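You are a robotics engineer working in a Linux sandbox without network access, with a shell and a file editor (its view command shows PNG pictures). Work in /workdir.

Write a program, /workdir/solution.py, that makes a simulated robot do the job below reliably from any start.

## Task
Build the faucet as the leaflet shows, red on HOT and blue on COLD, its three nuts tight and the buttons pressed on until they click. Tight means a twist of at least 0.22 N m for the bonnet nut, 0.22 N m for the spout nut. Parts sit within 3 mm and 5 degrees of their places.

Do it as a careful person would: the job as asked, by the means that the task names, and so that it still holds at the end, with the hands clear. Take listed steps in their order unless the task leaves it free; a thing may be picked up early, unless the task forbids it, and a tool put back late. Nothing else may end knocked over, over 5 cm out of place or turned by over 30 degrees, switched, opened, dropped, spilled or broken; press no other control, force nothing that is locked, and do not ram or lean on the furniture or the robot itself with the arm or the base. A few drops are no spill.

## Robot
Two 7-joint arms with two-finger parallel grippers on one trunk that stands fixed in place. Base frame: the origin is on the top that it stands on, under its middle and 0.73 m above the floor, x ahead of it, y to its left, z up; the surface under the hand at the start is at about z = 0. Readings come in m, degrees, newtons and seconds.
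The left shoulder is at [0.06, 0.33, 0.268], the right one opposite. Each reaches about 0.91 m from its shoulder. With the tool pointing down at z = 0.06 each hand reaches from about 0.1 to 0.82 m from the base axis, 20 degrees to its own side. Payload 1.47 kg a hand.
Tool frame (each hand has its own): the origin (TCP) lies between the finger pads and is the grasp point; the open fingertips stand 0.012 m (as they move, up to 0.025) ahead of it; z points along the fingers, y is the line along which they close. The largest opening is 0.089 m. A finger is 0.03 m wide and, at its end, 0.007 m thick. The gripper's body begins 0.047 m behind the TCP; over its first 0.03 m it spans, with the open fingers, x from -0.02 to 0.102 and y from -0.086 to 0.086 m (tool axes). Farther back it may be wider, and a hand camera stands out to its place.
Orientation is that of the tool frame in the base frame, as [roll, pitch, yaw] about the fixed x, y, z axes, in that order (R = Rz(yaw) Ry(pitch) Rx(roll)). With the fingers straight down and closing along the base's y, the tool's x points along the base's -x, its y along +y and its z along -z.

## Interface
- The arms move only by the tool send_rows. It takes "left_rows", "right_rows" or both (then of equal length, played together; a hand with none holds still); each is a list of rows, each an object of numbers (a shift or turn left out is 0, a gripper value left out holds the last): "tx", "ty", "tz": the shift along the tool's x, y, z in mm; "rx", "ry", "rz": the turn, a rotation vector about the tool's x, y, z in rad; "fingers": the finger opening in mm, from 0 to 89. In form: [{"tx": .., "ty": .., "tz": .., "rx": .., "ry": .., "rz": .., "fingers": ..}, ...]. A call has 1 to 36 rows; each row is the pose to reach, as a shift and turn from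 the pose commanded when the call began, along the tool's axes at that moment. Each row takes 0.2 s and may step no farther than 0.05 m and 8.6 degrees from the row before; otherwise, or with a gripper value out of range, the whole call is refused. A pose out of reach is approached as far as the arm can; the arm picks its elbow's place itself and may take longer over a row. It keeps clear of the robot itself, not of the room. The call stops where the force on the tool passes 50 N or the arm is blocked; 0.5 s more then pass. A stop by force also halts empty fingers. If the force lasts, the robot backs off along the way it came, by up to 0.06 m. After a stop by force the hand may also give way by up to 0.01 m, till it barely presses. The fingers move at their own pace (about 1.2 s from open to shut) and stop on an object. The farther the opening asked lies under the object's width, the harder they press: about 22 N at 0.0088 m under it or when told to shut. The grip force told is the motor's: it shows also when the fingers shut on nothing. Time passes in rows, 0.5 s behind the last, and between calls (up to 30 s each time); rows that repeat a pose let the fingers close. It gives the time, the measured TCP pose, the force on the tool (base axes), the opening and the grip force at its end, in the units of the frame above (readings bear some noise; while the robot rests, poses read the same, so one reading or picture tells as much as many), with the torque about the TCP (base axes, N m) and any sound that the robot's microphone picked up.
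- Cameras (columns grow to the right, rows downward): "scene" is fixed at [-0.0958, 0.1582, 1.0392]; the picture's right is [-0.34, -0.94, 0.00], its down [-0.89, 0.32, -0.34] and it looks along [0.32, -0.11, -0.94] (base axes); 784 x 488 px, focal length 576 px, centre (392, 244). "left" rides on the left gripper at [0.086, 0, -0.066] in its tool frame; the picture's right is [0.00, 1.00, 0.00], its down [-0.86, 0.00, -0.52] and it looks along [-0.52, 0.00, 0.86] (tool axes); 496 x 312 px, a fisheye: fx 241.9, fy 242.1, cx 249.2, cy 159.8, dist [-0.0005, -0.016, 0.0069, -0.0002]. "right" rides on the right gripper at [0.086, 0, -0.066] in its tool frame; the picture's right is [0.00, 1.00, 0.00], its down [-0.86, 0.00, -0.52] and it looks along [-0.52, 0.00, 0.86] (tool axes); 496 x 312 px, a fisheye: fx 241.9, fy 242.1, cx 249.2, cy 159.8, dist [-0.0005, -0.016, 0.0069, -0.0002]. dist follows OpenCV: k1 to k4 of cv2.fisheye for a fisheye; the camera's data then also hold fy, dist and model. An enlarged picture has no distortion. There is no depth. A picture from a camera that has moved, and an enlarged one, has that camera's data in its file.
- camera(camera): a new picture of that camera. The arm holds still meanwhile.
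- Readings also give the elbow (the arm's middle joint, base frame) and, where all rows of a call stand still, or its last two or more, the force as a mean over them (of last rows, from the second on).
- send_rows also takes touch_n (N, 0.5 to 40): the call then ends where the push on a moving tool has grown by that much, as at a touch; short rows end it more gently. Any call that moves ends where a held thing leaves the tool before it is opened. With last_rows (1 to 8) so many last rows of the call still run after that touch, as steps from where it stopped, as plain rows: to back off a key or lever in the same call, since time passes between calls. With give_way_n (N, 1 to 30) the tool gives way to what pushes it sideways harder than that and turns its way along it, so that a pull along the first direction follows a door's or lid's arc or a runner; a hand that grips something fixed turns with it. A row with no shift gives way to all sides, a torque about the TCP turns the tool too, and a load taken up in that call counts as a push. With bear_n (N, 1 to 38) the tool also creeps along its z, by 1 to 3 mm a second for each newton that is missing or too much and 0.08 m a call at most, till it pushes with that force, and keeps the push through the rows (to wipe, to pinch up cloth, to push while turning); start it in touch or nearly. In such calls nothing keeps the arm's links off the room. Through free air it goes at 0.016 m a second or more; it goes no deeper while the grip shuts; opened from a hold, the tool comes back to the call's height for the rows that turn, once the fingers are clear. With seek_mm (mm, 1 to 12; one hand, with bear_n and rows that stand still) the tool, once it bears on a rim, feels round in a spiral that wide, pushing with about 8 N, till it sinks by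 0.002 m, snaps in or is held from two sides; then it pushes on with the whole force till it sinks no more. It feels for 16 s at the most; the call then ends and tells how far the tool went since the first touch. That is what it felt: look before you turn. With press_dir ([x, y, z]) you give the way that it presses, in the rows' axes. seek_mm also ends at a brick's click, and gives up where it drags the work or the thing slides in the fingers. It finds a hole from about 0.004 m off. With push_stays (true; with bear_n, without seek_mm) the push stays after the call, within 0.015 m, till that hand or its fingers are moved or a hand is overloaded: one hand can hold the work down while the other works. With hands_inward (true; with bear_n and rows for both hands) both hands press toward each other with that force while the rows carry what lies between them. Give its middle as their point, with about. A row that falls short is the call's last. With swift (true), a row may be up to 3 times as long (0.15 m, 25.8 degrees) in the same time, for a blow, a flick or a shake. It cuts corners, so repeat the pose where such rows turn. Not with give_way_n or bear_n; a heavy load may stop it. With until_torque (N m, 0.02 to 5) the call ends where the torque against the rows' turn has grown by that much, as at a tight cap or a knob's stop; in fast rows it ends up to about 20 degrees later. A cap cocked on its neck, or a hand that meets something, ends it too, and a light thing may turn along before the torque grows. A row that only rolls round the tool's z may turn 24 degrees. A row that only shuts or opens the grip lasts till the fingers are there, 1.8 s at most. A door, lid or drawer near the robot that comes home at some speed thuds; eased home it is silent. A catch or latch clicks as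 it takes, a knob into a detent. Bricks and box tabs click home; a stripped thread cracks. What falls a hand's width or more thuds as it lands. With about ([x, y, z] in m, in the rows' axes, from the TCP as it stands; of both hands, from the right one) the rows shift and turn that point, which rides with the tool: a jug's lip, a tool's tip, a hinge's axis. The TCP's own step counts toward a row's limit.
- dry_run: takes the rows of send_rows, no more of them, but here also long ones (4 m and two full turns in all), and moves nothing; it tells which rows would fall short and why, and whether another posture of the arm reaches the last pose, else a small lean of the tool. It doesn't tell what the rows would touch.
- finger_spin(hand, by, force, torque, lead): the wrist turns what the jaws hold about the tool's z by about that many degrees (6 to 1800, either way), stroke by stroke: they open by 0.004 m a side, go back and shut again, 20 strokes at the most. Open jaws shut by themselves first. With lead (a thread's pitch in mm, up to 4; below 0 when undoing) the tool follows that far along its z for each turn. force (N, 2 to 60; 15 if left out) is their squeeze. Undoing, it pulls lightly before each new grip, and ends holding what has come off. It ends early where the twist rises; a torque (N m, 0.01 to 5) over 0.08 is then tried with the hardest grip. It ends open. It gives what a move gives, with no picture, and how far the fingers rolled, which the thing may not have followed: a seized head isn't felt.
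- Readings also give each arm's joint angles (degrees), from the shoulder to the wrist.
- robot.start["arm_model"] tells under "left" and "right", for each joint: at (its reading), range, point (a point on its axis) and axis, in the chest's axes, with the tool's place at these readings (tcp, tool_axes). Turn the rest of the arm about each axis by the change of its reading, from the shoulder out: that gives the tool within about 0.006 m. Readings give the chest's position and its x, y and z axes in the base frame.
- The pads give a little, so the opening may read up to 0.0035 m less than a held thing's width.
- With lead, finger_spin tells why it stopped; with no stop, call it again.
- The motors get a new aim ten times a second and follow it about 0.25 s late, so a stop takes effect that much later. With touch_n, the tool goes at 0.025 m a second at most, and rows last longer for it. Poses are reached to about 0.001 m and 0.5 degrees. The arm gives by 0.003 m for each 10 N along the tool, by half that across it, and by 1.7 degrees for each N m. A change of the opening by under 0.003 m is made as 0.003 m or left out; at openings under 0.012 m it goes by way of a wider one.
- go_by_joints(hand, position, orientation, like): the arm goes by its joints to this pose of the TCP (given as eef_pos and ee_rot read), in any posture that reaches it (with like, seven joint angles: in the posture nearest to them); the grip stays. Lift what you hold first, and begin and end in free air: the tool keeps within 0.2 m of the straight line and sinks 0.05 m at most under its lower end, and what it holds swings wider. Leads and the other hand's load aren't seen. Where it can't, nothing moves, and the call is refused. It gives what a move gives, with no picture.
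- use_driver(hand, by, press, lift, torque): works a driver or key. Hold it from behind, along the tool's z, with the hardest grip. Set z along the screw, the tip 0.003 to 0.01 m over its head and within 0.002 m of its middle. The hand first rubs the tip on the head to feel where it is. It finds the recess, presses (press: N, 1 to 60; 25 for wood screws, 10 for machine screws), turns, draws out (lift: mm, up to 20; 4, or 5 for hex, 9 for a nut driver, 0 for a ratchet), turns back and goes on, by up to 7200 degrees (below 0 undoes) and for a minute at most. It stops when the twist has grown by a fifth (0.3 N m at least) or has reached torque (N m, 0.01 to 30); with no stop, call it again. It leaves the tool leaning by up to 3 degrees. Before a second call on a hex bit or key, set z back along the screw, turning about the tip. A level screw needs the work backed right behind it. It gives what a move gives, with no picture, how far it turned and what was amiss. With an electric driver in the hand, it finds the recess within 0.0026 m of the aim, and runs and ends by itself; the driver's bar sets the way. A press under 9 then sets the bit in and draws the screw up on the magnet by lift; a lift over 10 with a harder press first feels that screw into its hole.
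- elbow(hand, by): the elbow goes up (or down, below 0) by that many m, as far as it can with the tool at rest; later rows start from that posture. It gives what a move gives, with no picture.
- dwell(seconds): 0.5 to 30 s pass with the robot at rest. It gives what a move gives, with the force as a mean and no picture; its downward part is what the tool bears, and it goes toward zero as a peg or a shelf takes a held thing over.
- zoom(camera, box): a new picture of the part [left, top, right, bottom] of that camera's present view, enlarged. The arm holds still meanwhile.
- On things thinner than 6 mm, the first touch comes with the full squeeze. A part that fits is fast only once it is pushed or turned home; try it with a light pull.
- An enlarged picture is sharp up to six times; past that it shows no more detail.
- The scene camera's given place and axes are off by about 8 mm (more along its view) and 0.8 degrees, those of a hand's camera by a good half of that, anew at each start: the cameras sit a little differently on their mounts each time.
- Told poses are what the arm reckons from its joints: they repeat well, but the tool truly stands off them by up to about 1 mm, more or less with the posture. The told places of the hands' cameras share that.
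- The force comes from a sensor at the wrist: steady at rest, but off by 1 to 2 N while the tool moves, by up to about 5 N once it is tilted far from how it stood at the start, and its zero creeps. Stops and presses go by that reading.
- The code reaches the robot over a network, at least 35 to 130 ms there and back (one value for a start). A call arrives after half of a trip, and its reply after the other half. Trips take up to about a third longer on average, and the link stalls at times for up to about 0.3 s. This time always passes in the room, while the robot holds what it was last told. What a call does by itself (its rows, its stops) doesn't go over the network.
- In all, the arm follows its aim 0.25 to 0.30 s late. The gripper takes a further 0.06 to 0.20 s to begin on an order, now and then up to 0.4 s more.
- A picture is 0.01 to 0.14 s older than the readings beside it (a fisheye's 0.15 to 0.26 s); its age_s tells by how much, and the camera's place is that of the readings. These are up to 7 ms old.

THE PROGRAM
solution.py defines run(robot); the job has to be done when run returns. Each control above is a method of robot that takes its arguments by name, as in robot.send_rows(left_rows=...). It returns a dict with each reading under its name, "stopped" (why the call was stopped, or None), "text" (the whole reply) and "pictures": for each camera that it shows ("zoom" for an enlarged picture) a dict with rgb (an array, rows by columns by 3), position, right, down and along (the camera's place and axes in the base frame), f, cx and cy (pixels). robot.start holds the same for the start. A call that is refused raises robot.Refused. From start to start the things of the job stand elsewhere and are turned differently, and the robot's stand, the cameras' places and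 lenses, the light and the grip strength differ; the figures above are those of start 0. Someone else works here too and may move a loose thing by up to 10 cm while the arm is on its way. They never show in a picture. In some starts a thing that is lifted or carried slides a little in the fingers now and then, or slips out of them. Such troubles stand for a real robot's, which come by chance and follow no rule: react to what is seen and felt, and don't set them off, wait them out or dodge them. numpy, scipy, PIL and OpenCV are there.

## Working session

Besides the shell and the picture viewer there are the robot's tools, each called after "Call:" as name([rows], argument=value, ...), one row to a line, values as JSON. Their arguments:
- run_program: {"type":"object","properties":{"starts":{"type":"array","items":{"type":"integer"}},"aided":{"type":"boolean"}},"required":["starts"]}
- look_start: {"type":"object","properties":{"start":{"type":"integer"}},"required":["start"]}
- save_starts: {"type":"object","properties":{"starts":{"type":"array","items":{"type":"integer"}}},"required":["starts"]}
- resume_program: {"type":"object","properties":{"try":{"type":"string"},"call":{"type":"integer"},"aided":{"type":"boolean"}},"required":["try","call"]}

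Start 0 reads:
clock: 0.0
left_eef_pos: [0.3474, 0.1809, 0.3972]
left_ee_rot: [180.0, 0.0, 180.0]
left_contact_force: [0.0, 0.0, 0.0]
left_ft_torque: [0.0, 0.0, 0.0]
left_finger_gap: 0.0887
left_finger_force: 0.1
left_joint angles: [68.3, -33.1, -27.1, 114.9, -14.4, 95.0, -136.2]
left_elbow: [0.0382, 0.451, 0.539]
right_eef_pos: [0.3678, -0.1341, 0.3127]
right_ee_rot: [-180.0, 0.0, -180.0]
right_contact_force: [0.0, 0.0, 0.0]
right_ft_torque: [0.0, 0.0, 0.0]
right_finger_gap: 0.0887
right_finger_force: 0.1
right_joint angles: [57.4, -24.0, -20.4, 124.8, -8.3, 78.0, -139.6]
right_elbow: [0.035, -0.4019, 0.556]
chest position: [0.0, -0.0002, 0.2681]
chest axes: [[1.0, 0.0, 0.0], [0.0, 1.0, 0.0], [0.0, 0.0, 1.0]]
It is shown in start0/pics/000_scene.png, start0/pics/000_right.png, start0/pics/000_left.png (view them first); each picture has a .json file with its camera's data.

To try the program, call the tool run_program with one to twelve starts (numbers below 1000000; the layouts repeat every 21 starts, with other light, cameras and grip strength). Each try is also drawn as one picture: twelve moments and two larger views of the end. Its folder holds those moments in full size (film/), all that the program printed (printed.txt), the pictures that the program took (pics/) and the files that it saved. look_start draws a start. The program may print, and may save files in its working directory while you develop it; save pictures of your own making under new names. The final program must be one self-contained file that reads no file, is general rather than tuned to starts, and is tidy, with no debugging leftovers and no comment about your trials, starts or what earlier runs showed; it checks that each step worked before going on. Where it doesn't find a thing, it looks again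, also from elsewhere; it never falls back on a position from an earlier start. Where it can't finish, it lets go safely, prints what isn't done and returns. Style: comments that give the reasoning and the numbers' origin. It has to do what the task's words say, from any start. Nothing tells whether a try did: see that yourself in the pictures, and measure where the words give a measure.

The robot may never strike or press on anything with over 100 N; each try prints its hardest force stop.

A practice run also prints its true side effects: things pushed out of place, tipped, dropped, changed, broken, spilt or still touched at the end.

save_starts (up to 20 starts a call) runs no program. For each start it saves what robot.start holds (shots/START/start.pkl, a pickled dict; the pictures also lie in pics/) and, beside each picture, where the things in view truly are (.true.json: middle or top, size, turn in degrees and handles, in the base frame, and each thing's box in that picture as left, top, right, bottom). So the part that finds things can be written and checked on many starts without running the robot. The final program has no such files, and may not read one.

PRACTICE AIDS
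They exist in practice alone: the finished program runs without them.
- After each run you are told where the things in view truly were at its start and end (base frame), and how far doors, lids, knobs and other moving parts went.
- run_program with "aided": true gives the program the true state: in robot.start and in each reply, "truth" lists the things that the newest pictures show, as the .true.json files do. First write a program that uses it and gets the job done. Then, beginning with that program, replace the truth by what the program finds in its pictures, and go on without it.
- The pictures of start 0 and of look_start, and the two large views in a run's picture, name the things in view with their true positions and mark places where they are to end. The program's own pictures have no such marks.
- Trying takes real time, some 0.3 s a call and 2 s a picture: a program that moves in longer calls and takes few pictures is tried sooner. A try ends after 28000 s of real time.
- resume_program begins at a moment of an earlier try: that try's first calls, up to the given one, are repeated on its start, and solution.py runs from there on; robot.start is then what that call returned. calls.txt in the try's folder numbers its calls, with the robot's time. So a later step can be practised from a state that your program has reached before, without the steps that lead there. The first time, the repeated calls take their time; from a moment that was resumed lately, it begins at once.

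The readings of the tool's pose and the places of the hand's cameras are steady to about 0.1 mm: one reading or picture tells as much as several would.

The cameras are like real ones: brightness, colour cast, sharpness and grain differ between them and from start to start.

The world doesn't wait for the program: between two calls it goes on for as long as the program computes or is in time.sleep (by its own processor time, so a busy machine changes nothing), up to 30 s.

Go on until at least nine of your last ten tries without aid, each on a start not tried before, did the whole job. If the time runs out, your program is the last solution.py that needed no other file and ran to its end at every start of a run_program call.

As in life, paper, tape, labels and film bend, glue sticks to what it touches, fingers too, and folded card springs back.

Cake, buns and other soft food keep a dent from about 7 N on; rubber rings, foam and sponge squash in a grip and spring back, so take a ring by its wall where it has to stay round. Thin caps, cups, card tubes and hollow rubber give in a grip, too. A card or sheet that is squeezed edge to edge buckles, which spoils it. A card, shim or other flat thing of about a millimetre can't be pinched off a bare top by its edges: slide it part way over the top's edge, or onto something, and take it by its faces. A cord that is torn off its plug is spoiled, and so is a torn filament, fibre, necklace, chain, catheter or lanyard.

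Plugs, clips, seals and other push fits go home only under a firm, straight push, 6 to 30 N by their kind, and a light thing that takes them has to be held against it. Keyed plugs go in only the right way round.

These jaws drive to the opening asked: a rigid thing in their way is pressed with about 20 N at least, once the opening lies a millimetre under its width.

```bash
cd /workdir; ls -laR . | head -50; for f in start0/pics/*.json; do echo $f; cat $f; echo; done
```

```text
.:
total 16
drwxr-xr-x  4 agent agent 4096 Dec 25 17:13 .
drwxr-xr-x 22 root  root  4096 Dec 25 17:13 ..
drwxr-xr-x  2 agent agent 4096 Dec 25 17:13 pics
drwxr-xr-x  3 agent agent 4096 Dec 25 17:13 start0

./pics:
total 8
drwxr-xr-x 2 agent agent 4096 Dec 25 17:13 .
drwxr-xr-x 4 agent agent 4096 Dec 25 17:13 ..

./start0:
total 12
drwxr-xr-x 3 agent agent 4096 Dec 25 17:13 .
drwxr-xr-x 4 agent agent 4096 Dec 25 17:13 ..
drwxr-xr-x 2 agent agent 4096 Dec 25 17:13 pics

./start0/pics:
total 1088
drwxr-xr-x 2 agent agent   4096 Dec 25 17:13 .
drwxr-xr-x 3 agent agent   4096 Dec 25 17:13 ..
-rw-r--r-- 1 agent agent    272 Jan  1  1970 000_left.json
-rw-r--r-- 1 agent agent 255337 Jan  1  1970 000_left.png
-rw-r--r-- 1 agent agent    269 Jan  1  1970 000_right.json
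-rw-r--r-- 1 agent agent 256067 Jan  1  1970 000_right.png
-rw-r--r-- 1 agent agent    199 Jan  1  1970 000_scene.json
-rw-r--r-- 1 agent agent 575345 Jan  1  1970 000_scene.png
start0/pics/000_left.json
{"position": [0.2599, 0.181, 0.4625], "right": [-0.0001, 1.0, -0.0013], "down": [0.8569, 0.0008, 0.5155], "along": [0.5155, -0.001, -0.8569], "f": 241.9, "cx": 249.2, "cy": 159.8, "fy": 242.1, "dist": [-0.0005, -0.016, 0.0069, -0.0002], "model": "fisheye", "age_s": 0.239}
start0/pics/000_right.json
{"position": [0.2819, -0.135, 0.3783], "right": [0.0003, 1.0, 0.0], "down": [0.8567, -0.0003, 0.5157], "along": [0.5158, -0.0002, -0.8567], "f": 241.9, "cx": 249.2, "cy": 159.8, "fy": 242.1, "dist": [-0.0005, -0.016, 0.0069, -0.0002], "model": "fisheye", "age_s": 0.19}
start0/pics/000_scene.json
{"position": [-0.0958, 0.1582, 1.0392], "right": [-0.3404, -0.9403, 0.0], "down": [-0.8858, 0.3207, -0.3355], "along": [0.3155, -0.1142, -0.942], "f": 576.5, "cx": 392.0, "cy": 244.0, "age_s": 0.075}
```

View /workdir/start0/pics/000_scene.png

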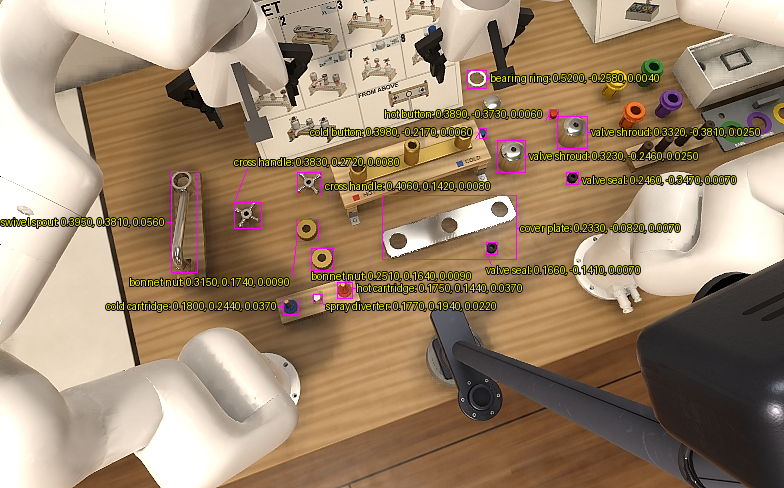

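View /workdir/start0/pics/000_right.png

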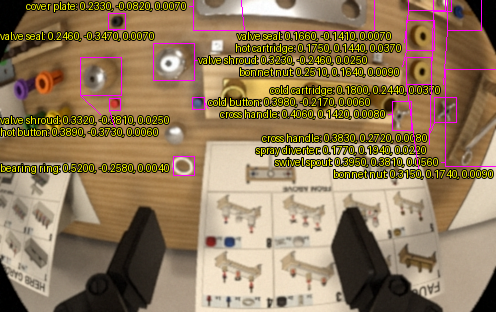

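View /workdir/start0/pics/000_left.png

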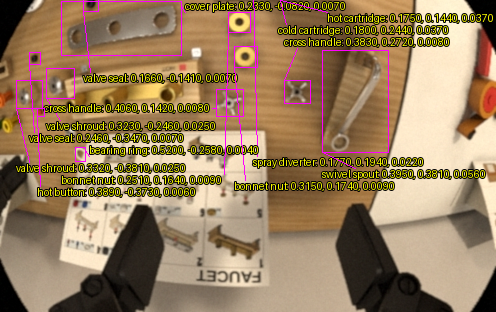

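Call:
save_starts(starts=[0,1,2,3,4,5,6,7,8,9,10,11,12,13,14,15,16,17,18,19])

```text
shots/0: start.pkl, pics/000_scene.true.json, pics/000_right.true.json, pics/000_left.true.json
shots/1: start.pkl, pics/000_scene.true.json, pics/000_right.true.json, pics/000_left.true.json
shots/2: start.pkl, pics/000_scene.true.json, pics/000_right.true.json, pics/000_left.true.json
shots/3: start.pkl, pics/000_scene.true.json, pics/000_right.true.json, pics/000_left.true.json
shots/4: start.pkl, pics/000_scene.true.json, pics/000_right.true.json, pics/000_left.true.json
shots/5: start.pkl, pics/000_scene.true.json, pics/000_right.true.json, pics/000_left.true.json
shots/6: start.pkl, pics/000_scene.true.json, pics/000_right.true.json, pics/000_left.true.json
shots/7: start.pkl, pics/000_scene.true.json, pics/000_right.true.json, pics/000_left.true.json
shots/8: start.pkl, pics/000_scene.true.json, pics/000_right.true.json, pics/000_left.true.json
shots/9: start.pkl, pics/000_scene.true.json, pics/000_right.true.json, pics/000_left.true.json
shots/10: start.pkl, pics/000_scene.true.json, pics/000_right.true.json, pics/000_left.true.json
shots/11: start.pkl, pics/000_scene.true.json, pics/000_right.true.json, pics/000_left.true.json
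shots/12: start.pkl, pics/000_scene.true.json, pics/000_right.true.json, pics/000_left.true.json
shots/13: start.pkl, pics/000_scene.true.json, pics/000_right.true.json, pics/000_left.true.json
shots/14: start.pkl, pics/000_scene.true.json, pics/000_right.true.json, pics/000_left.true.json
shots/15: start.pkl, pics/000_scene.true.json, pics/000_right.true.json, pics/000_left.true.json
shots/16: start.pkl, pics/000_scene.true.json, pics/000_right.true.json, pics/000_left.true.json
shots/17: start.pkl, pics/000_scene.true.json, pics/000_right.true.json, pics/000_left.true.json
shots/18: start.pkl, pics/000_scene.true.json, pics/000_right.true.json, pics/000_left.true.json
shots/19: start.pkl, pics/000_scene.true.json, pics/000_right.true.json, pics/000_left.true.json
```

```bash
cd /workdir; ls shots shots/0 shots/0/pics; nproc; free -g; python3 -c "
import cv2, numpy, scipy, sys; print(cv2.__version__, numpy.__version__, scipy.__version__, sys.version)"; pip list 2>/dev/null | head -50
```

```text
shots:
0
1
10
11
12
13
14
15
16
17
18
19
2
3
4
5
6
7
8
9

shots/0:
pics
start.pkl

shots/0/pics:
000_left.json
000_left.png
000_left.true.json
000_right.json
000_right.png
000_right.true.json
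000_scene.json
000_scene.png
000_scene.true.json
2
               total        used        free      shared  buff/cache   available
Mem:               3           0           3           0           0           3
Swap:              0           0           0
4.12.0 2.3.5 1.16.1 3.13.15 (main, Aug  5 2026, 12:25:43) [GCC 15.3.0]
```

Call:
look_start(start=1)

```text
clock: 0.0
left_eef_pos: [0.3973, 0.3144, 0.2947]
left_ee_rot: [179.9, 0.1, -179.5]
left_contact_force: [0.0, 0.0, 0.0]
left_ft_torque: [0.0, 0.0, 0.0]
left_finger_gap: 0.0888
left_finger_force: 0.1
left_joint angles: [62.4, -42.5, -43.7, 130.4, -28.1, 83.9, -149.0]
left_elbow: [0.0128, 0.4981, 0.51]
right_eef_pos: [0.4625, -0.0177, 0.324]
right_ee_rot: [179.9, 0.1, -179.9]
right_contact_force: [0.0, 0.0, 0.0]
right_ft_torque: [0.0, 0.0, 0.0]
right_finger_gap: 0.0888
right_finger_force: 0.1
right_joint angles: [25.3, 6.1, 13.4, 94.1, -1.4, 79.9, -141.2]
right_elbow: [0.1289, -0.2841, 0.5541]
chest position: [-0.0, 0.0001, 0.268]
chest axes: [[1.0, 0.0, 0.0], [0.0, 1.0, 0.0], [0.0, 0.0, 1.0]]
pictures: runs/002_start1/pics/000_scene.png, runs/002_start1/pics/000_right.png, runs/002_start1/pics/000_left.png
```

```bash
cd /workdir; mkdir -p v tools; python3 -c "
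import pickle,cv2,numpy as np
ims=[]
for i in range(20):
    s=pickle.load(open(f'shots/{i}/start.pkl','rb'))
    ims.append(s['pictures']['scene']['rgb'][:,:,::-1])
for k in range(5):
    a=ims[4*k:4*k+4]
    cv2.imwrite(f'v/sc{k}.png',np.vstack([np.hstack(a[:2]),np.hstack(a[2:])]))
"
```

```text
(no output)
```

View /workdir/v/sc0.png

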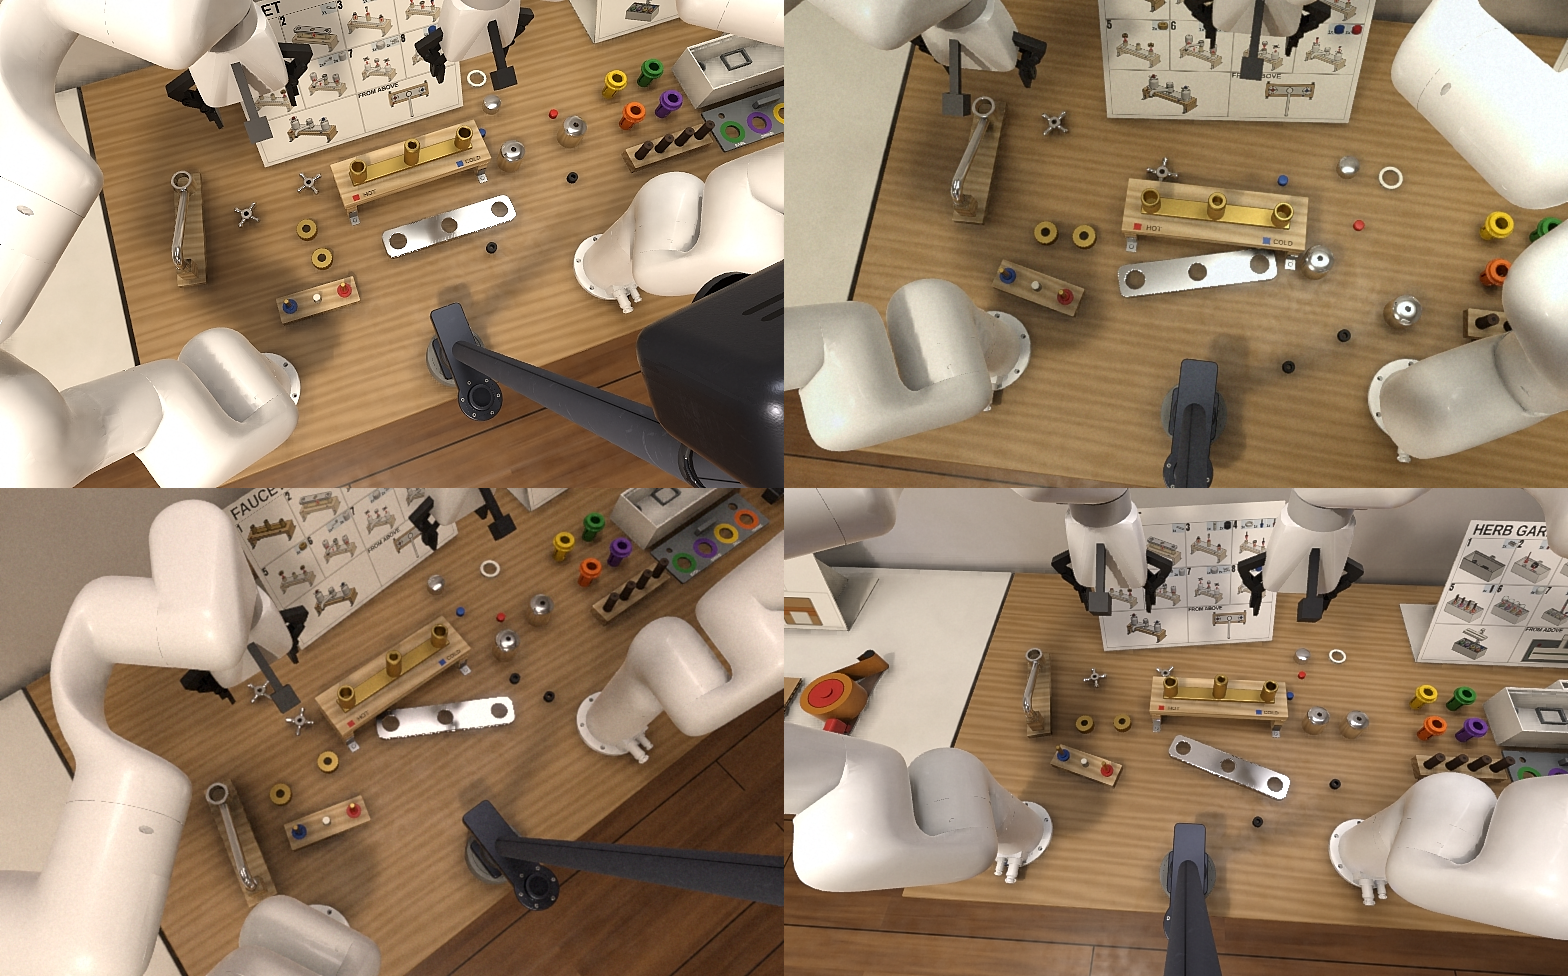

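```bash
cd /workdir; cat > solution.py <<'EOF'
import numpy as np, cv2, pickle
from scipy.spatial.transform import Rotation as Rot
def pose(r,h):
    return np.array(r[h+'_eef_pos']), Rot.from_euler('xyz',r[h+'_ee_rot'],degrees=True)
def move(robot,r,h,p,R=None,**kw):
    p0,R0=pose(r,h)
    R=R0 if R is None else R
    d=R0.inv().apply(np.array(p)-p0); w=(R0.inv()*R).as_rotvec()
    n=int(max(1,np.ceil(np.linalg.norm(d)/0.04),np.ceil(np.degrees(np.linalg.norm(w))/8)))
    rows=[dict(zip(['tx','ty','tz','rx','ry','rz'],map(float,np.r_[d*1000,w]*(i+1)/n))) for i in range(n)]
    return robot.send_rows(**{h+'_rows':rows},**kw)
def run(robot):
    r=robot.start
    print(r.get('truth'))
    D=Rot.from_euler('xyz',[180,0,180],degrees=True)
    r=move(robot,r,'left',[0.3,0.4,0.4])
    print(r['text'], r.keys(), r['pictures'].keys())
    r=move(robot,r,'right',[0.40,-0.0,0.36],D)
    print(r['text'])
    r=robot.camera(camera='right')
    print(r['text'])
    for box in ([150,100,350,300],[150,150,250,250],[250,150,350,250],[150,210,250,310],[250,210,350,310]):
        z=robot.zoom(camera='right',box=box)
        print(z['text'],{k:v for k,v in z['pictures']['zoom'].items() if k!='rgb'},z['pictures']['zoom']['rgb'].shape)
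    r=move(robot,r,'right',[0.3,-0.4,0.4])
    r=robot.camera(camera='scene')
    for box in ([230,0,480,180],[320,100,520,230],[150,160,370,330],[440,50,620,200]):
        z=robot.zoom(camera='scene',box=box)
        print(z['text'],{k:v for k,v in z['pictures']['zoom'].items() if k!='rgb'},z['pictures']['zoom']['rgb'].shape)
EOF
```

```text
(no output)
```

Call:
run_program(starts=[0], aided=true)

```text
start 0: the program crashed; ended at 6 s after 8 calls; force stops 0; side effects: none; picture: runs/003_start0/film.png
truly, at the start (base frame, m): cover plate middle [0.233, -0.082, 0.007], turned -91.0 degrees; valve seal middle [0.166, -0.141, 0.007], turned -103.0 degrees; hot cartridge middle [0.175, 0.144, 0.037], turned -93.0 degrees; valve shroud middle [0.323, -0.246, 0.025], turned -92.0 degrees; cross handle middle [0.406, 0.142, 0.008], turned -70.0 degrees; valve seal middle [0.246, -0.347, 0.007], turned -120.0 degrees; cold cartridge middle [0.18, 0.244, 0.037], turned -93.0 degrees; valve shroud middle [0.332, -0.381, 0.025], turned -93.0 degrees; cross handle middle [0.383, 0.272, 0.008], turned -47.0 degrees; spray diverter middle [0.177, 0.194, 0.022], turned -93.0 degrees; bearing ring middle [0.52, -0.258, 0.004], turned -72.0 degrees; swivel spout middle [0.395, 0.381, 0.056], turned -101.0 degrees; bonnet nut middle [0.251, 0.164, 0.009], turned -97.0 degrees; hot button middle [0.389, -0.373, 0.006], turned -124.0 degrees; bonnet nut middle [0.315, 0.174, 0.009], turned -68.0 degrees; cold button middle [0.398, -0.217, 0.006], turned -121.0 degrees
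truly, at the end (base frame, m): cover plate middle [0.233, -0.082, 0.007], turned -91.0 degrees; valve seal middle [0.166, -0.141, 0.007], turned -103.0 degrees; hot cartridge middle [0.175, 0.144, 0.037], turned -93.0 degrees; valve shroud middle [0.323, -0.246, 0.025], turned -92.0 degrees; cross handle middle [0.406, 0.142, 0.008], turned -70.0 degrees; valve seal middle [0.246, -0.347, 0.007], turned -120.0 degrees; cold cartridge middle [0.18, 0.244, 0.037], turned -93.0 degrees; valve shroud middle [0.332, -0.381, 0.025], turned -93.0 degrees; cross handle middle [0.383, 0.272, 0.008], turned -47.0 degrees; spray diverter middle [0.177, 0.194, 0.022], turned -93.0 degrees; bearing ring middle [0.52, -0.258, 0.004], turned -72.0 degrees; swivel spout middle [0.395, 0.381, 0.056], turned -101.0 degrees; bonnet nut middle [0.251, 0.164, 0.009], turned -97.0 degrees; hot button middle [0.389, -0.373, 0.006], turned -124.0 degrees; bonnet nut middle [0.315, 0.174, 0.009], turned -68.0 degrees; cold button middle [0.398, -0.217, 0.006], turned -121.0 degrees
1, 0.01, -0.01]
right_finger_gap: 0.0887
right_finger_force: 0.0
right_joint angles: [61.0, -0.8, -16.8, 96.1, -0.2, 84.6, -135.7]
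right_elbow: [0.096, -0.2969, 0.562]
right joints allow a turn about the tool's z of: [310.0, -40.0]
chest position: [0.0, -0.0002, 0.2681]
chest axes: [[1.0, 0.0, 0.0], [0.0, 1.0, 0.0], [0.0, 0.0, 1.0]]
taken
2.04 times; it has an f, cx and cy of its own {'position': array([ 0.3137, -0.0016,  0.4252]), 'right': array([5.e-04, 1.e+00, 2.e-04]), 'down': array([ 8.567e-01, -5.000e-04,  5.158e-01]), 'along': array([ 5.158e-01, -1.000e-04, -8.567e-01]), 'f': 492.4, 'cx': 245.4, 'cy': 140.1, 'age_s': 0.189} (496, 496, 3)
4.44 times; it has an f, cx and cy of its own {'position': array([ 0.3137, -0.0016,  0.4252]), 'right': array([5.e-04, 1.e+00, 2.e-04]), 'down': array([ 8.567e-01, -5.000e-04,  5.157e-01]), 'along': array([ 5.157e-01, -2.000e-04, -8.567e-01]), 'f': 1073.7, 'cx': 492.3, 'cy': 46.9, 'age_s': 0.176} (496, 496, 3)
4.42 times; it has an f, cx and cy of its own {'position': array([ 0.3137, -0.0016,  0.4252]), 'right': array([6.e-04, 1.e+00, 1.e-04]), 'down': array([ 8.568e-01, -5.000e-04,  5.157e-01]), 'along': array([ 5.157e-01, -3.000e-04, -8.568e-01]), 'f': 1068.7, 'cx': -3.6, 'cy': 47.5, 'age_s': 0.163} (496, 496, 3)
3.65 times; it has an f, cx and cy of its own {'position': array([ 0.3137, -0.0016,  0.4252]), 'right': array([5.e-04, 1.e+00, 1.e-04]), 'down': array([ 8.568e-01, -5.000e-04,  5.157e-01]), 'along': array([ 5.157e-01, -3.000e-04, -8.568e-01]), 'f': 883.2, 'cx': 471.6, 'cy': -186.2, 'age_s': 0.173} (496, 496, 3)
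3.64 times; it has an f, cx and cy of its own {'position': array([ 0.3137, -0.0016,  0.4252]), 'right': array([5.e-04, 1.e+00, 1.e-04]), 'down': array([ 8.568e-01, -5.000e-04,  5.157e-01]), 'along': array([ 5.157e-01, -3.000e-04, -8.568e-01]), 'f': 879.8, 'cx': 17.7, 'cy': -185.6, 'age_s': 0.183} (496, 496, 3)
Traceback (most recent call last):
  File "solution.py", line 25, in run
    r=move(robot,r,'right',[0.3,-0.4,0.4])
  File "solution.py", line 6, in move
    p0,R0=pose(r,h)
          ~~~~^^^^^
  File "solution.py", line 4, in pose
    return np.array(r[h+'_eef_pos']), Rot.from_euler('xyz',r[h+'_ee_rot'],degrees=True)
                    ~^^^^^^^^^^^^^^
KeyError: 'right_eef_pos'
```

```bash
cd /workdir; ls runs/003_start0 runs/003_start0/*/; cat runs/003_start0/calls.txt; cut -c1-400 runs/003_start0/printed.txt | head -50
```

```text
runs/003_start0:
calls.txt
film
film.png
pics
printed.txt
solution.py

runs/003_start0/film/:
00_0s.png
01_0s.png
02_0s.png
03_5s.png
04_5s.png
05_5s.png
06_5s.png
07_5s.png
08_5s.png
09_6s.png
10_6s.png
11_6s.png

runs/003_start0/pics/:
000_left.json
000_left.png
000_right.json
000_right.png
000_scene.json
000_scene.png
003_right.json
003_right.png
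004_zoom.json
004_zoom.png
005_zoom.json
005_zoom.png
007_zoom.json
007_zoom.png
008_zoom.json
008_zoom.png
009_zoom.json
009_zoom.png
1 2.6 s send_rows
2 4.8 s send_rows
3 4.9 s camera
4 5.0 s zoom
5 5.1 s zoom
6 5.2 s zoom
7 5.3 s zoom
8 5.5 s zoom
[{'name': 'cover plate', 'centre': [0.233, -0.082, 0.007], 'size': [0.258, 0.054, 0.014], 'yaw': -91.0, 'tilt': 0, 'foot_top_z': [0.0, 0.014]}, {'name': 'valve seal', 'centre': [0.166, -0.141, 0.007], 'size': [0.019, 0.019, 0.014], 'yaw': -103.0, 'tilt': 0, 'foot_top_z': [0.0, 0.014]}, {'name': 'hot cartridge', 'centre': [0.175, 0.144, 0.037], 'size': [0.026, 0.026, 0.064], 'yaw': -93.0, 'tilt': 0
clock: 2.6
left_eef_pos: [0.3006, 0.3991, 0.4004]
left_ee_rot: [180.0, 0.0, 180.0]
left_contact_force: [0.0, -0.1, 0.1]
left_ft_torque: [0.01, 0.0, 0.0]
left_finger_gap: 0.0887
left_finger_force: 0.1
left_joint angles: [56.5, -59.2, -31.4, 120.4, -28.8, 112.0, -152.5]
left_elbow: [-0.043, 0.5358, 0.456]
right_eef_pos: [0.3679, -0.1341, 0.3126]
right_ee_rot: [-180.0, 0.0, -180.0]
right_contact_force: [-0.1, 0.1, 0.0]
right_ft_torque: [-0.01, -0.01, 0.0]
right_finger_gap: 0.0887
right_finger_force: 0.0
right_joint angles: [57.4, -24.0, -20.4, 124.8, -8.3, 78.0, -139.6]
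right_elbow: [0.035, -0.4019, 0.556]
left joints allow a turn about the tool's z of: [80.0, -360.0]
chest position: [0.0, -0.0002, 0.2681]
chest axes: [[1.0, 0.0, 0.0], [0.0, 1.0, 0.0], [0.0, 0.0, 1.0]] dict_keys(['stopped', 'text', 'clock', 'left_eef_pos', 'left_ee_rot', 'left_contact_force', 'left_ft_torque', 'left_finger_gap', 'left_finger_force', 'left_joint angles', 'left_elbow', 'right_eef_pos', 'right_ee_rot', 'right_contact_force', 'right_ft_torque', 'right_finger_gap', 'right_finger_force', 'right_joint angles', 'right_elbow
clock: 4.8
left_eef_pos: [0.301, 0.3995, 0.3999]
left_ee_rot: [-179.9, 0.0, 180.0]
left_contact_force: [-0.1, -0.2, 0.0]
left_ft_torque: [0.04, -0.02, 0.0]
left_finger_gap: 0.0887
left_finger_force: 0.1
left_joint angles: [56.5, -59.3, -31.6, 120.4, -28.9, 111.9, -152.5]
left_elbow: [-0.043, 0.5358, 0.456]
right_eef_pos: [0.3998, -0.0006, 0.3599]
right_ee_rot: [-180.0, 0.0, -180.0]
right_contact_force: [0.0, -0.1, -0.1]
right_ft_torque: [0.01, 0.01, -0.01]
right_finger_gap: 0.0887
right_finger_force: 0.0
right_joint angles: [61.0, -0.8, -16.8, 96.1, -0.2, 84.6, -135.7]
right_elbow: [0.096, -0.2969, 0.562]
right joints allow a turn about the tool's z of: [310.0, -40.0]
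chest position: [0.0, -0.0002, 0.2681]
chest axes: [[1.0, 0.0, 0.0], [0.0, 1.0, 0.0], [0.0, 0.0, 1.0]]
taken
2.04 times; it has an f, cx and cy of its own {'position': array([ 0.3137, -0.0016,  0.4252]), 'right': array([5.e-04, 1.e+00, 2.e-04]), 'down': array([ 8.567e-01, -5.000e-04,  5.158e-01]), 'along': array([ 5.158e-01, -1.000e-04, -8.567e-01]), 'f': 492.4, 'cx': 245.4, 'cy': 140.1, 'age_s': 0.189} (496, 496, 3)
4.44 times; it has an f, cx and cy of its own {'position': array([ 0.3137, -0.0016,  0.4252]), 'right': array([5.e-04, 1.e+00, 2.e-04]), 'down': array([ 8.567e-01, -5.000e-04,  5.157e-01]), 'along': array([ 5.157e-01, -2.000e-04, -8.567e-01]), 'f': 1073.7, 'cx': 492.3, 'cy': 46.9, 'age_s': 0.176} (496, 496, 3)
4.42 times; it has an f, cx and cy of its own {'position': array([ 0.3137, -0.0016,  0.4252]), 'right': array([6.e-04, 1.e+00, 1.e-04]), 'down': array([ 8.568e-01, -5.000e-04,  5.157e-01]), 'along': array([ 5.157e-01, -3.000e-04, -8.568e-01]), 'f': 1068.7, 'cx': -3.6, 'cy': 47.5, 'age_s': 0.163} (496, 496, 3)
3.65 times; it has an f, cx and cy of its own {'position': array([ 0.3137, -0.0016,  0.4252]), 'right': array([5.e-04, 1.e+00, 1.e-04]), 'down': array([ 8.568e-01, -5.000e-04,  5.157e-01]), 'along': array([ 5.157e-01, -3.000e-04, -8.568e-01]), 'f': 883.2, 'cx': 471.6, 'cy': -186.2, 'age_s': 0.173} (496, 496, 3)
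3.64 times; it has an f, cx and cy of its own {'position': array([ 0.3137, -0.0016,  0.4252]), 'right': array([5.e-04, 1.e+00, 1.e-04]), 'down': array([ 8.568e-01, -5.000e-04,  5.157e-01]), 'along': array([ 5.157e-01, -3.000e-04, -8.568e-01]), 'f': 879.8, 'cx': 17.7, 'cy': -185.6, 'age_s': 0.183} (496, 496, 3)
Traceback (most recent call last):
```

```bash
cd /workdir; cat > tools/mont.py <<'EOF'
import sys,cv2,numpy as np,os
# usage: mont.py out cols size [rot] files...
out,cols,size=sys.argv[1],int(sys.argv[2]),int(sys.argv[3]); fs=sys.argv[4:]
rot=False
if fs[0]=='rot': rot=True; fs=fs[1:]
ims=[]
for f in fs:
    a=cv2.imread(f)
    if rot: a=a[::-1,::-1]
    s=size/max(a.shape[:2]); a=cv2.resize(a,None,fx=s,fy=s,interpolation=cv2.INTER_CUBIC if s>1 else cv2.INTER_AREA)
    cv2.putText(a,os.path.basename(f)[:-4],(3,14),0,0.45,(0,255,0),1)
    ims.append(a)
H=max(a.shape[0] for a in ims); W=max(a.shape[1] for a in ims)
rows=(len(ims)+cols-1)//cols
M=np.zeros((rows*H,cols*W,3),np.uint8)
for i,a in enumerate(ims): M[i//cols*H:i//cols*H+a.shape[0],i%cols*W:i%cols*W+a.shape[1]]=a
cv2.imwrite(out,M)
EOF
P=runs/003_start0/pics; python3 tools/mont.py v/a.png 2 700 rot $P/009_zoom.png $P/008_zoom.png $P/007_zoom.png $P/005_zoom.png
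```

```text
(no output)
```

View /workdir/v/a.png

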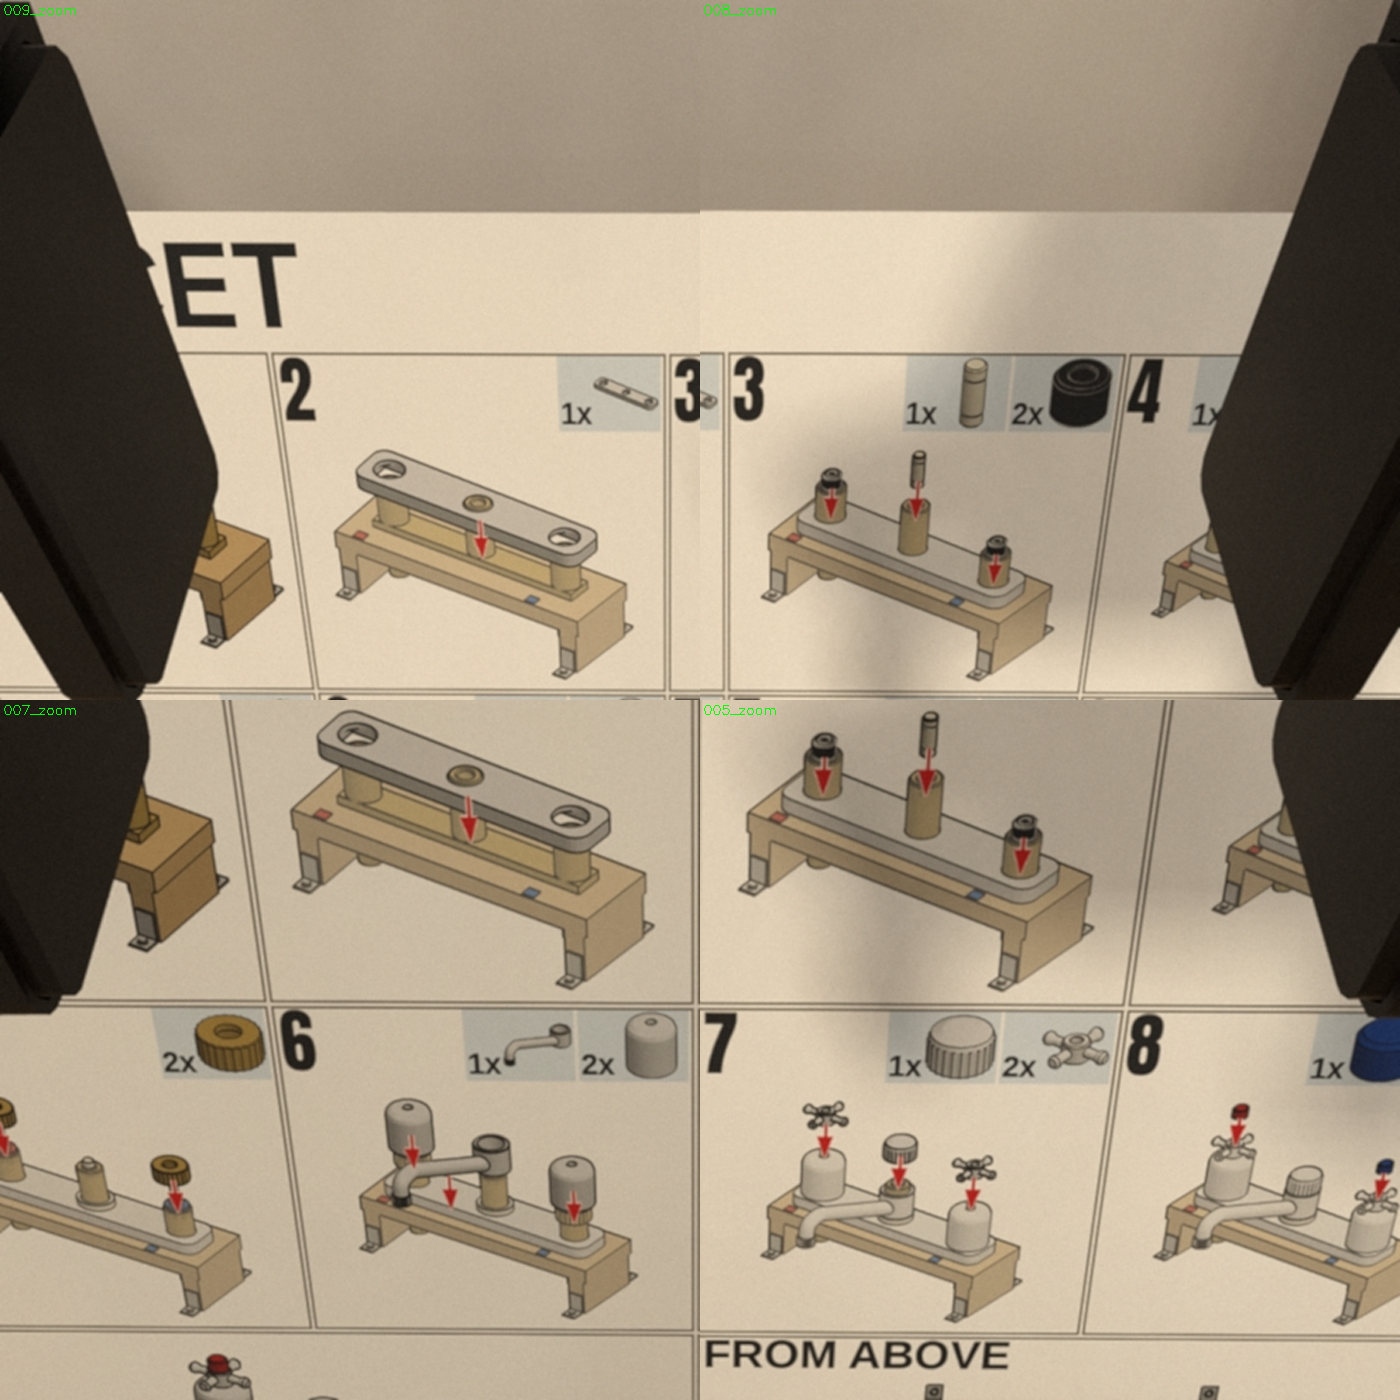

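```bash
cd /workdir; cat > solution.py <<'EOF'
import numpy as np, cv2, pickle
from scipy.spatial.transform import Rotation as Rot
def pose(r,h):
    return np.array(r[h+'_eef_pos']), Rot.from_euler('xyz',r[h+'_ee_rot'],degrees=True)
S={}
def move(robot,h,p,R=None,**kw):
    p0,R0=pose(S['r'],h)
    R=R0 if R is None else R
    d=R0.inv().apply(np.array(p)-p0); w=(R0.inv()*R).as_rotvec()
    n=int(max(1,np.ceil(np.linalg.norm(d)/0.04),np.ceil(np.degrees(np.linalg.norm(w))/8)))
    rows=[dict(zip(['tx','ty','tz','rx','ry','rz'],map(float,np.r_[d*1000,w]*(i+1)/n))) for i in range(n)]
    S['r']=robot.send_rows(**{h+'_rows':rows},**kw)
    print(h,p,S['r'][h+'_eef_pos'],S['r'][h+'_ee_rot'],S['r'][h+'_joint angles'],S['r']['stopped'])
    return S['r']
def zoom_at(robot,h,P,half):
    p,R=pose(S['r'],h)
    c=p+R.apply([0.086,0,-0.066]); M=R.apply([[0,1,0],[-0.857,0,-0.516],[-0.516,0,0.857]])
    q=M@(np.array(P)-c); th=np.arctan2(np.hypot(q[0],q[1]),q[2]); u=q[:2]/np.hypot(q[0],q[1])*th*242+[249,160]
    hp=max(half/np.linalg.norm(q)*242,30)
    box=[max(0,u[0]-hp),max(0,u[1]-hp),min(496,u[0]+hp),min(312,u[1]+hp)]
    z=robot.zoom(camera=h,box=[int(b) for b in box]); print(P,box,z['text'])
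def run(robot):
    S['r']=robot.start
    D=Rot.from_euler('xyz',[180,0,180],degrees=True)
    move(robot,'left',[0.3,0.4,0.4])
    move(robot,'right',[0.42,-0.10,0.40],D)
    for box in ([200,180,300,280],[200,100,300,200]):
        z=robot.zoom(camera='right',box=box)
    move(robot,'right',[0.42,0.10,0.40],D)
    for box in ([200,180,300,280],[200,100,300,200]):
        z=robot.zoom(camera='right',box=box)
    move(robot,'right',[0.36,-0.02,0.2],D)
    robot.camera(camera='right')
    for P in ([0.355,0.06,0.1],[0.355,-0.04,0.1],[0.355,-0.14,0.1]): zoom_at(robot,'right',P,0.04)
    move(robot,'right',[0.40,-0.28,0.2],D)
    move(robot,'right',[0.40,-0.28,0.12],D)
    robot.camera(camera='right')
    for P in ([0.323, -0.246, 0.025],[0.398, -0.217, 0.006],[0.389, -0.373, 0.006],[0.465,-0.265,0.01],[0.52, -0.258, 0.004]): zoom_at(robot,'right',P,0.03)
    move(robot,'right',[0.25,-0.30,0.12],D)
    for P in ([0.246, -0.347, 0.007],[0.233,-0.18,0.007]): zoom_at(robot,'right',P,0.03)
    move(robot,'right',[0.3,-0.4,0.4])
    move(robot,'left',[0.2,0.2,0.3],D)
    move(robot,'left',[0.2,0.2,0.14],D)
    robot.camera(camera='left')
    for P in ([0.175, 0.144, 0.037],[0.177, 0.194, 0.022],[0.18, 0.244, 0.037],[0.251, 0.164, 0.009]): zoom_at(robot,'left',P,0.04)
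    move(robot,'left',[0.36,0.28,0.16],D)
    robot.camera(camera='left')
    for P,w in (([0.383, 0.272, 0.008],0.035),([0.395, 0.381, 0.056],0.12),([0.48, 0.365, 0.03],0.04),([0.31, 0.40, 0.05],0.05)): zoom_at(robot,'left',P,w)
    move(robot,'left',[0.3,0.4,0.4])
    robot.camera(camera='scene')
    for box in ([230,0,480,180],[320,100,520,230],[150,160,370,330],[440,50,620,200]):
        z=robot.zoom(camera='scene',box=box)
        print(z['text'],{k:v for k,v in z['pictures']['zoom'].items() if k!='rgb'},z['pictures']['zoom']['rgb'].shape)
EOF
```

```text
(no output)
```

Call:
run_program(starts=[0])

```text
start 0: the program ran to its end; ended at 29 s after 43 calls; force stops 0; side effects: none; picture: runs/004_start0/film.png
truly, at the start (base frame, m): cover plate middle [0.233, -0.082, 0.007], turned -91.0 degrees; valve seal middle [0.166, -0.141, 0.007], turned -103.0 degrees; hot cartridge middle [0.175, 0.144, 0.037], turned -93.0 degrees; valve shroud middle [0.323, -0.246, 0.025], turned -92.0 degrees; cross handle middle [0.406, 0.142, 0.008], turned -70.0 degrees; valve seal middle [0.246, -0.347, 0.007], turned -120.0 degrees; cold cartridge middle [0.18, 0.244, 0.037], turned -93.0 degrees; valve shroud middle [0.332, -0.381, 0.025], turned -93.0 degrees; cross handle middle [0.383, 0.272, 0.008], turned -47.0 degrees; spray diverter middle [0.177, 0.194, 0.022], turned -93.0 degrees; bearing ring middle [0.52, -0.258, 0.004], turned -72.0 degrees; swivel spout middle [0.395, 0.381, 0.056], turned -101.0 degrees; bonnet nut middle [0.251, 0.164, 0.009], turned -97.0 degrees; hot button middle [0.389, -0.373, 0.006], turned -124.0 degrees; bonnet nut middle [0.315, 0.174, 0.009], turned -68.0 degrees; cold button middle [0.398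, -0.217, 0.006], turned -121.0 degrees
truly, at the end (base frame, m): cover plate middle [0.233, -0.082, 0.007], turned -91.0 degrees; valve seal middle [0.166, -0.141, 0.007], turned -103.0 degrees; hot cartridge middle [0.175, 0.144, 0.037], turned -93.0 degrees; valve shroud middle [0.323, -0.246, 0.025], turned -92.0 degrees; cross handle middle [0.406, 0.142, 0.008], turned -70.0 degrees; valve seal middle [0.246, -0.347, 0.007], turned -120.0 degrees; cold cartridge middle [0.18, 0.244, 0.037], turned -93.0 degrees; valve shroud middle [0.332, -0.381, 0.025], turned -93.0 degrees; cross handle middle [0.383, 0.272, 0.008], turned -47.0 degrees; spray diverter middle [0.177, 0.194, 0.022], turned -93.0 degrees; bearing ring middle [0.52, -0.258, 0.004], turned -72.0 degrees; swivel spout middle [0.395, 0.381, 0.056], turned -101.0 degrees; bonnet nut middle [0.251, 0.164, 0.009], turned -97.0 degrees; hot button middle [0.389, -0.373, 0.006], turned -124.0 degrees; bonnet nut middle [0.315, 0.174, 0.009], turned -68.0 degrees; cold button middle [0.398, -0.217, 0.006], turned -121.0 degrees
244205757251), np.float64(172.39500366733418)] 4.20 times; it has an f, cx and cy of its own
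[0.251, 0.164, 0.009] [np.float64(174.2044351926175), np.float64(136.78552438769745), np.float64(253.9341023871532), np.float64(216.51519158223314)] 5.92 times; it has an f, cx and cy of its own
left [0.36, 0.28, 0.16] [0.3591, 0.2793, 0.1601] [-179.8, 0.1, 179.9] [48.7, -35.7, -38.2, 154.3, -25.1, 57.5, -150.0] None
[0.383, 0.272, 0.008] [np.float64(207.66658132448234), np.float64(106.88905662268752), np.float64(276.99380885656717), np.float64(176.21628415477232)] 6.92 times; it has an f, cx and cy of its own
[0.395, 0.381, 0.056] [np.float64(234.2587919034483), np.float64(52.948796253970116), np.float64(484.0411248073245), np.float64(302.73112915784634)] 0.70 times; it has an f, cx and cy of its own
[0.48, 0.365, 0.03] [np.float64(288.5724319511953), np.float64(190.7938712874198), np.float64(353.61813075511213), np.float64(255.83957009133667)] 6.33 times; it has an f, cx and cy of its own
[0.31, 0.4, 0.05] [np.float64(339.15315228823295), np.float64(32.4639431607275), np.float64(450.9846244193069), np.float64(144.2954152918015)] 2.26 times; it has an f, cx and cy of its own
left [0.3, 0.4, 0.4] [0.3012, 0.4011, 0.3999] [-179.7, 0.1, 179.9] [45.1, -54.1, -29.3, 121.3, -24.3, 107.2, -160.9] None
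2.71 times; it has an f, cx and cy of its own {'position': array([-0.0958,  0.1582,  1.0392]), 'right': array([-0.3404, -0.9403,  0.    ]), 'down': array([-0.8858,  0.3207, -0.3355]), 'along': array([ 0.3155, -0.1142, -0.942 ]), 'f': 1562.9, 'cx': 492.3, 'cy': 661.5, 'age_s': 0.094} (488, 784, 3)
3.75 times; it has an f, cx and cy of its own {'position': array([-0.0958,  0.1582,  1.0392]), 'right': array([-0.3404, -0.9403,  0.    ]), 'down': array([-0.8858,  0.3207, -0.3355]), 'along': array([ 0.3155, -0.1142, -0.942 ]), 'f': 2164.0, 'cx': 286.9, 'cy': 540.6, 'age_s': 0.091} (488, 784, 3)
2.87 times; it has an f, cx and cy of its own {'position': array([-0.0958,  0.1582,  1.0392]), 'right': array([-0.3404, -0.9403,  0.    ]), 'down': array([-0.8858,  0.3207, -0.3355]), 'along': array([ 0.3155, -0.1142, -0.942 ]), 'f': 1654.8, 'cx': 770.9, 'cy': 241.1, 'age_s': 0.077} (488, 784, 3)
3.25 times; it has an f, cx and cy of its own {'position': array([-0.0958,  0.1582,  1.0392]), 'right': array([-0.3404, -0.9403,  0.    ]), 'down': array([-0.8858,  0.3207, -0.3355]), 'along': array([ 0.3155, -0.1142, -0.942 ]), 'f': 1875.5, 'cx': -57.0, 'cy': 631.1, 'age_s': 0.074} (488, 784, 3)
```

```bash
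cd /workdir; P=runs/004_start0/pics; ls $P/*.png | tr '\n' ' '; L=($(ls $P/*zoom.png)); python3 tools/mont.py v/a.png 2 600 rot ${L[2]} ${L[0]} ${L[3]} ${L[1]};  python3 tools/mont.py v/b.png 4 390 rot ${L[@]:4:12}; python3 tools/mont.py v/c.png 3 496 rot ${L[@]:16:6}
```

```text
runs/004_start0/pics/000_left.png runs/004_start0/pics/000_right.png runs/004_start0/pics/000_scene.png runs/004_start0/pics/003_zoom.png runs/004_start0/pics/004_zoom.png runs/004_start0/pics/007_zoom.png runs/004_start0/pics/008_zoom.png runs/004_start0/pics/010_right.png runs/004_start0/pics/011_zoom.png runs/004_start0/pics/012_zoom.png runs/004_start0/pics/013_zoom.png runs/004_start0/pics/017_right.png runs/004_start0/pics/018_zoom.png runs/004_start0/pics/019_zoom.png runs/004_start0/pics/020_zoom.png runs/004_start0/pics/021_zoom.png runs/004_start0/pics/022_zoom.png runs/004_start0/pics/024_zoom.png runs/004_start0/pics/025_zoom.png runs/004_start0/pics/030_left.png runs/004_start0/pics/031_zoom.png runs/004_start0/pics/032_zoom.png runs/004_start0/pics/033_zoom.png runs/004_start0/pics/034_zoom.png runs/004_start0/pics/037_left.png runs/004_start0/pics/038_zoom.png runs/004_start0/pics/039_zoom.png runs/004_start0/pics/040_zoom.png runs/004_start0/pics/041_zoom.png runs/004_start0/pics/043_scene.png runs/004_start0/pics/044_zoom.png runs/004_start0/pics/045_zoom.png runs/004_start0/pics/046_zoom.png runs/004_start0/pics/047_zoom.png 
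```

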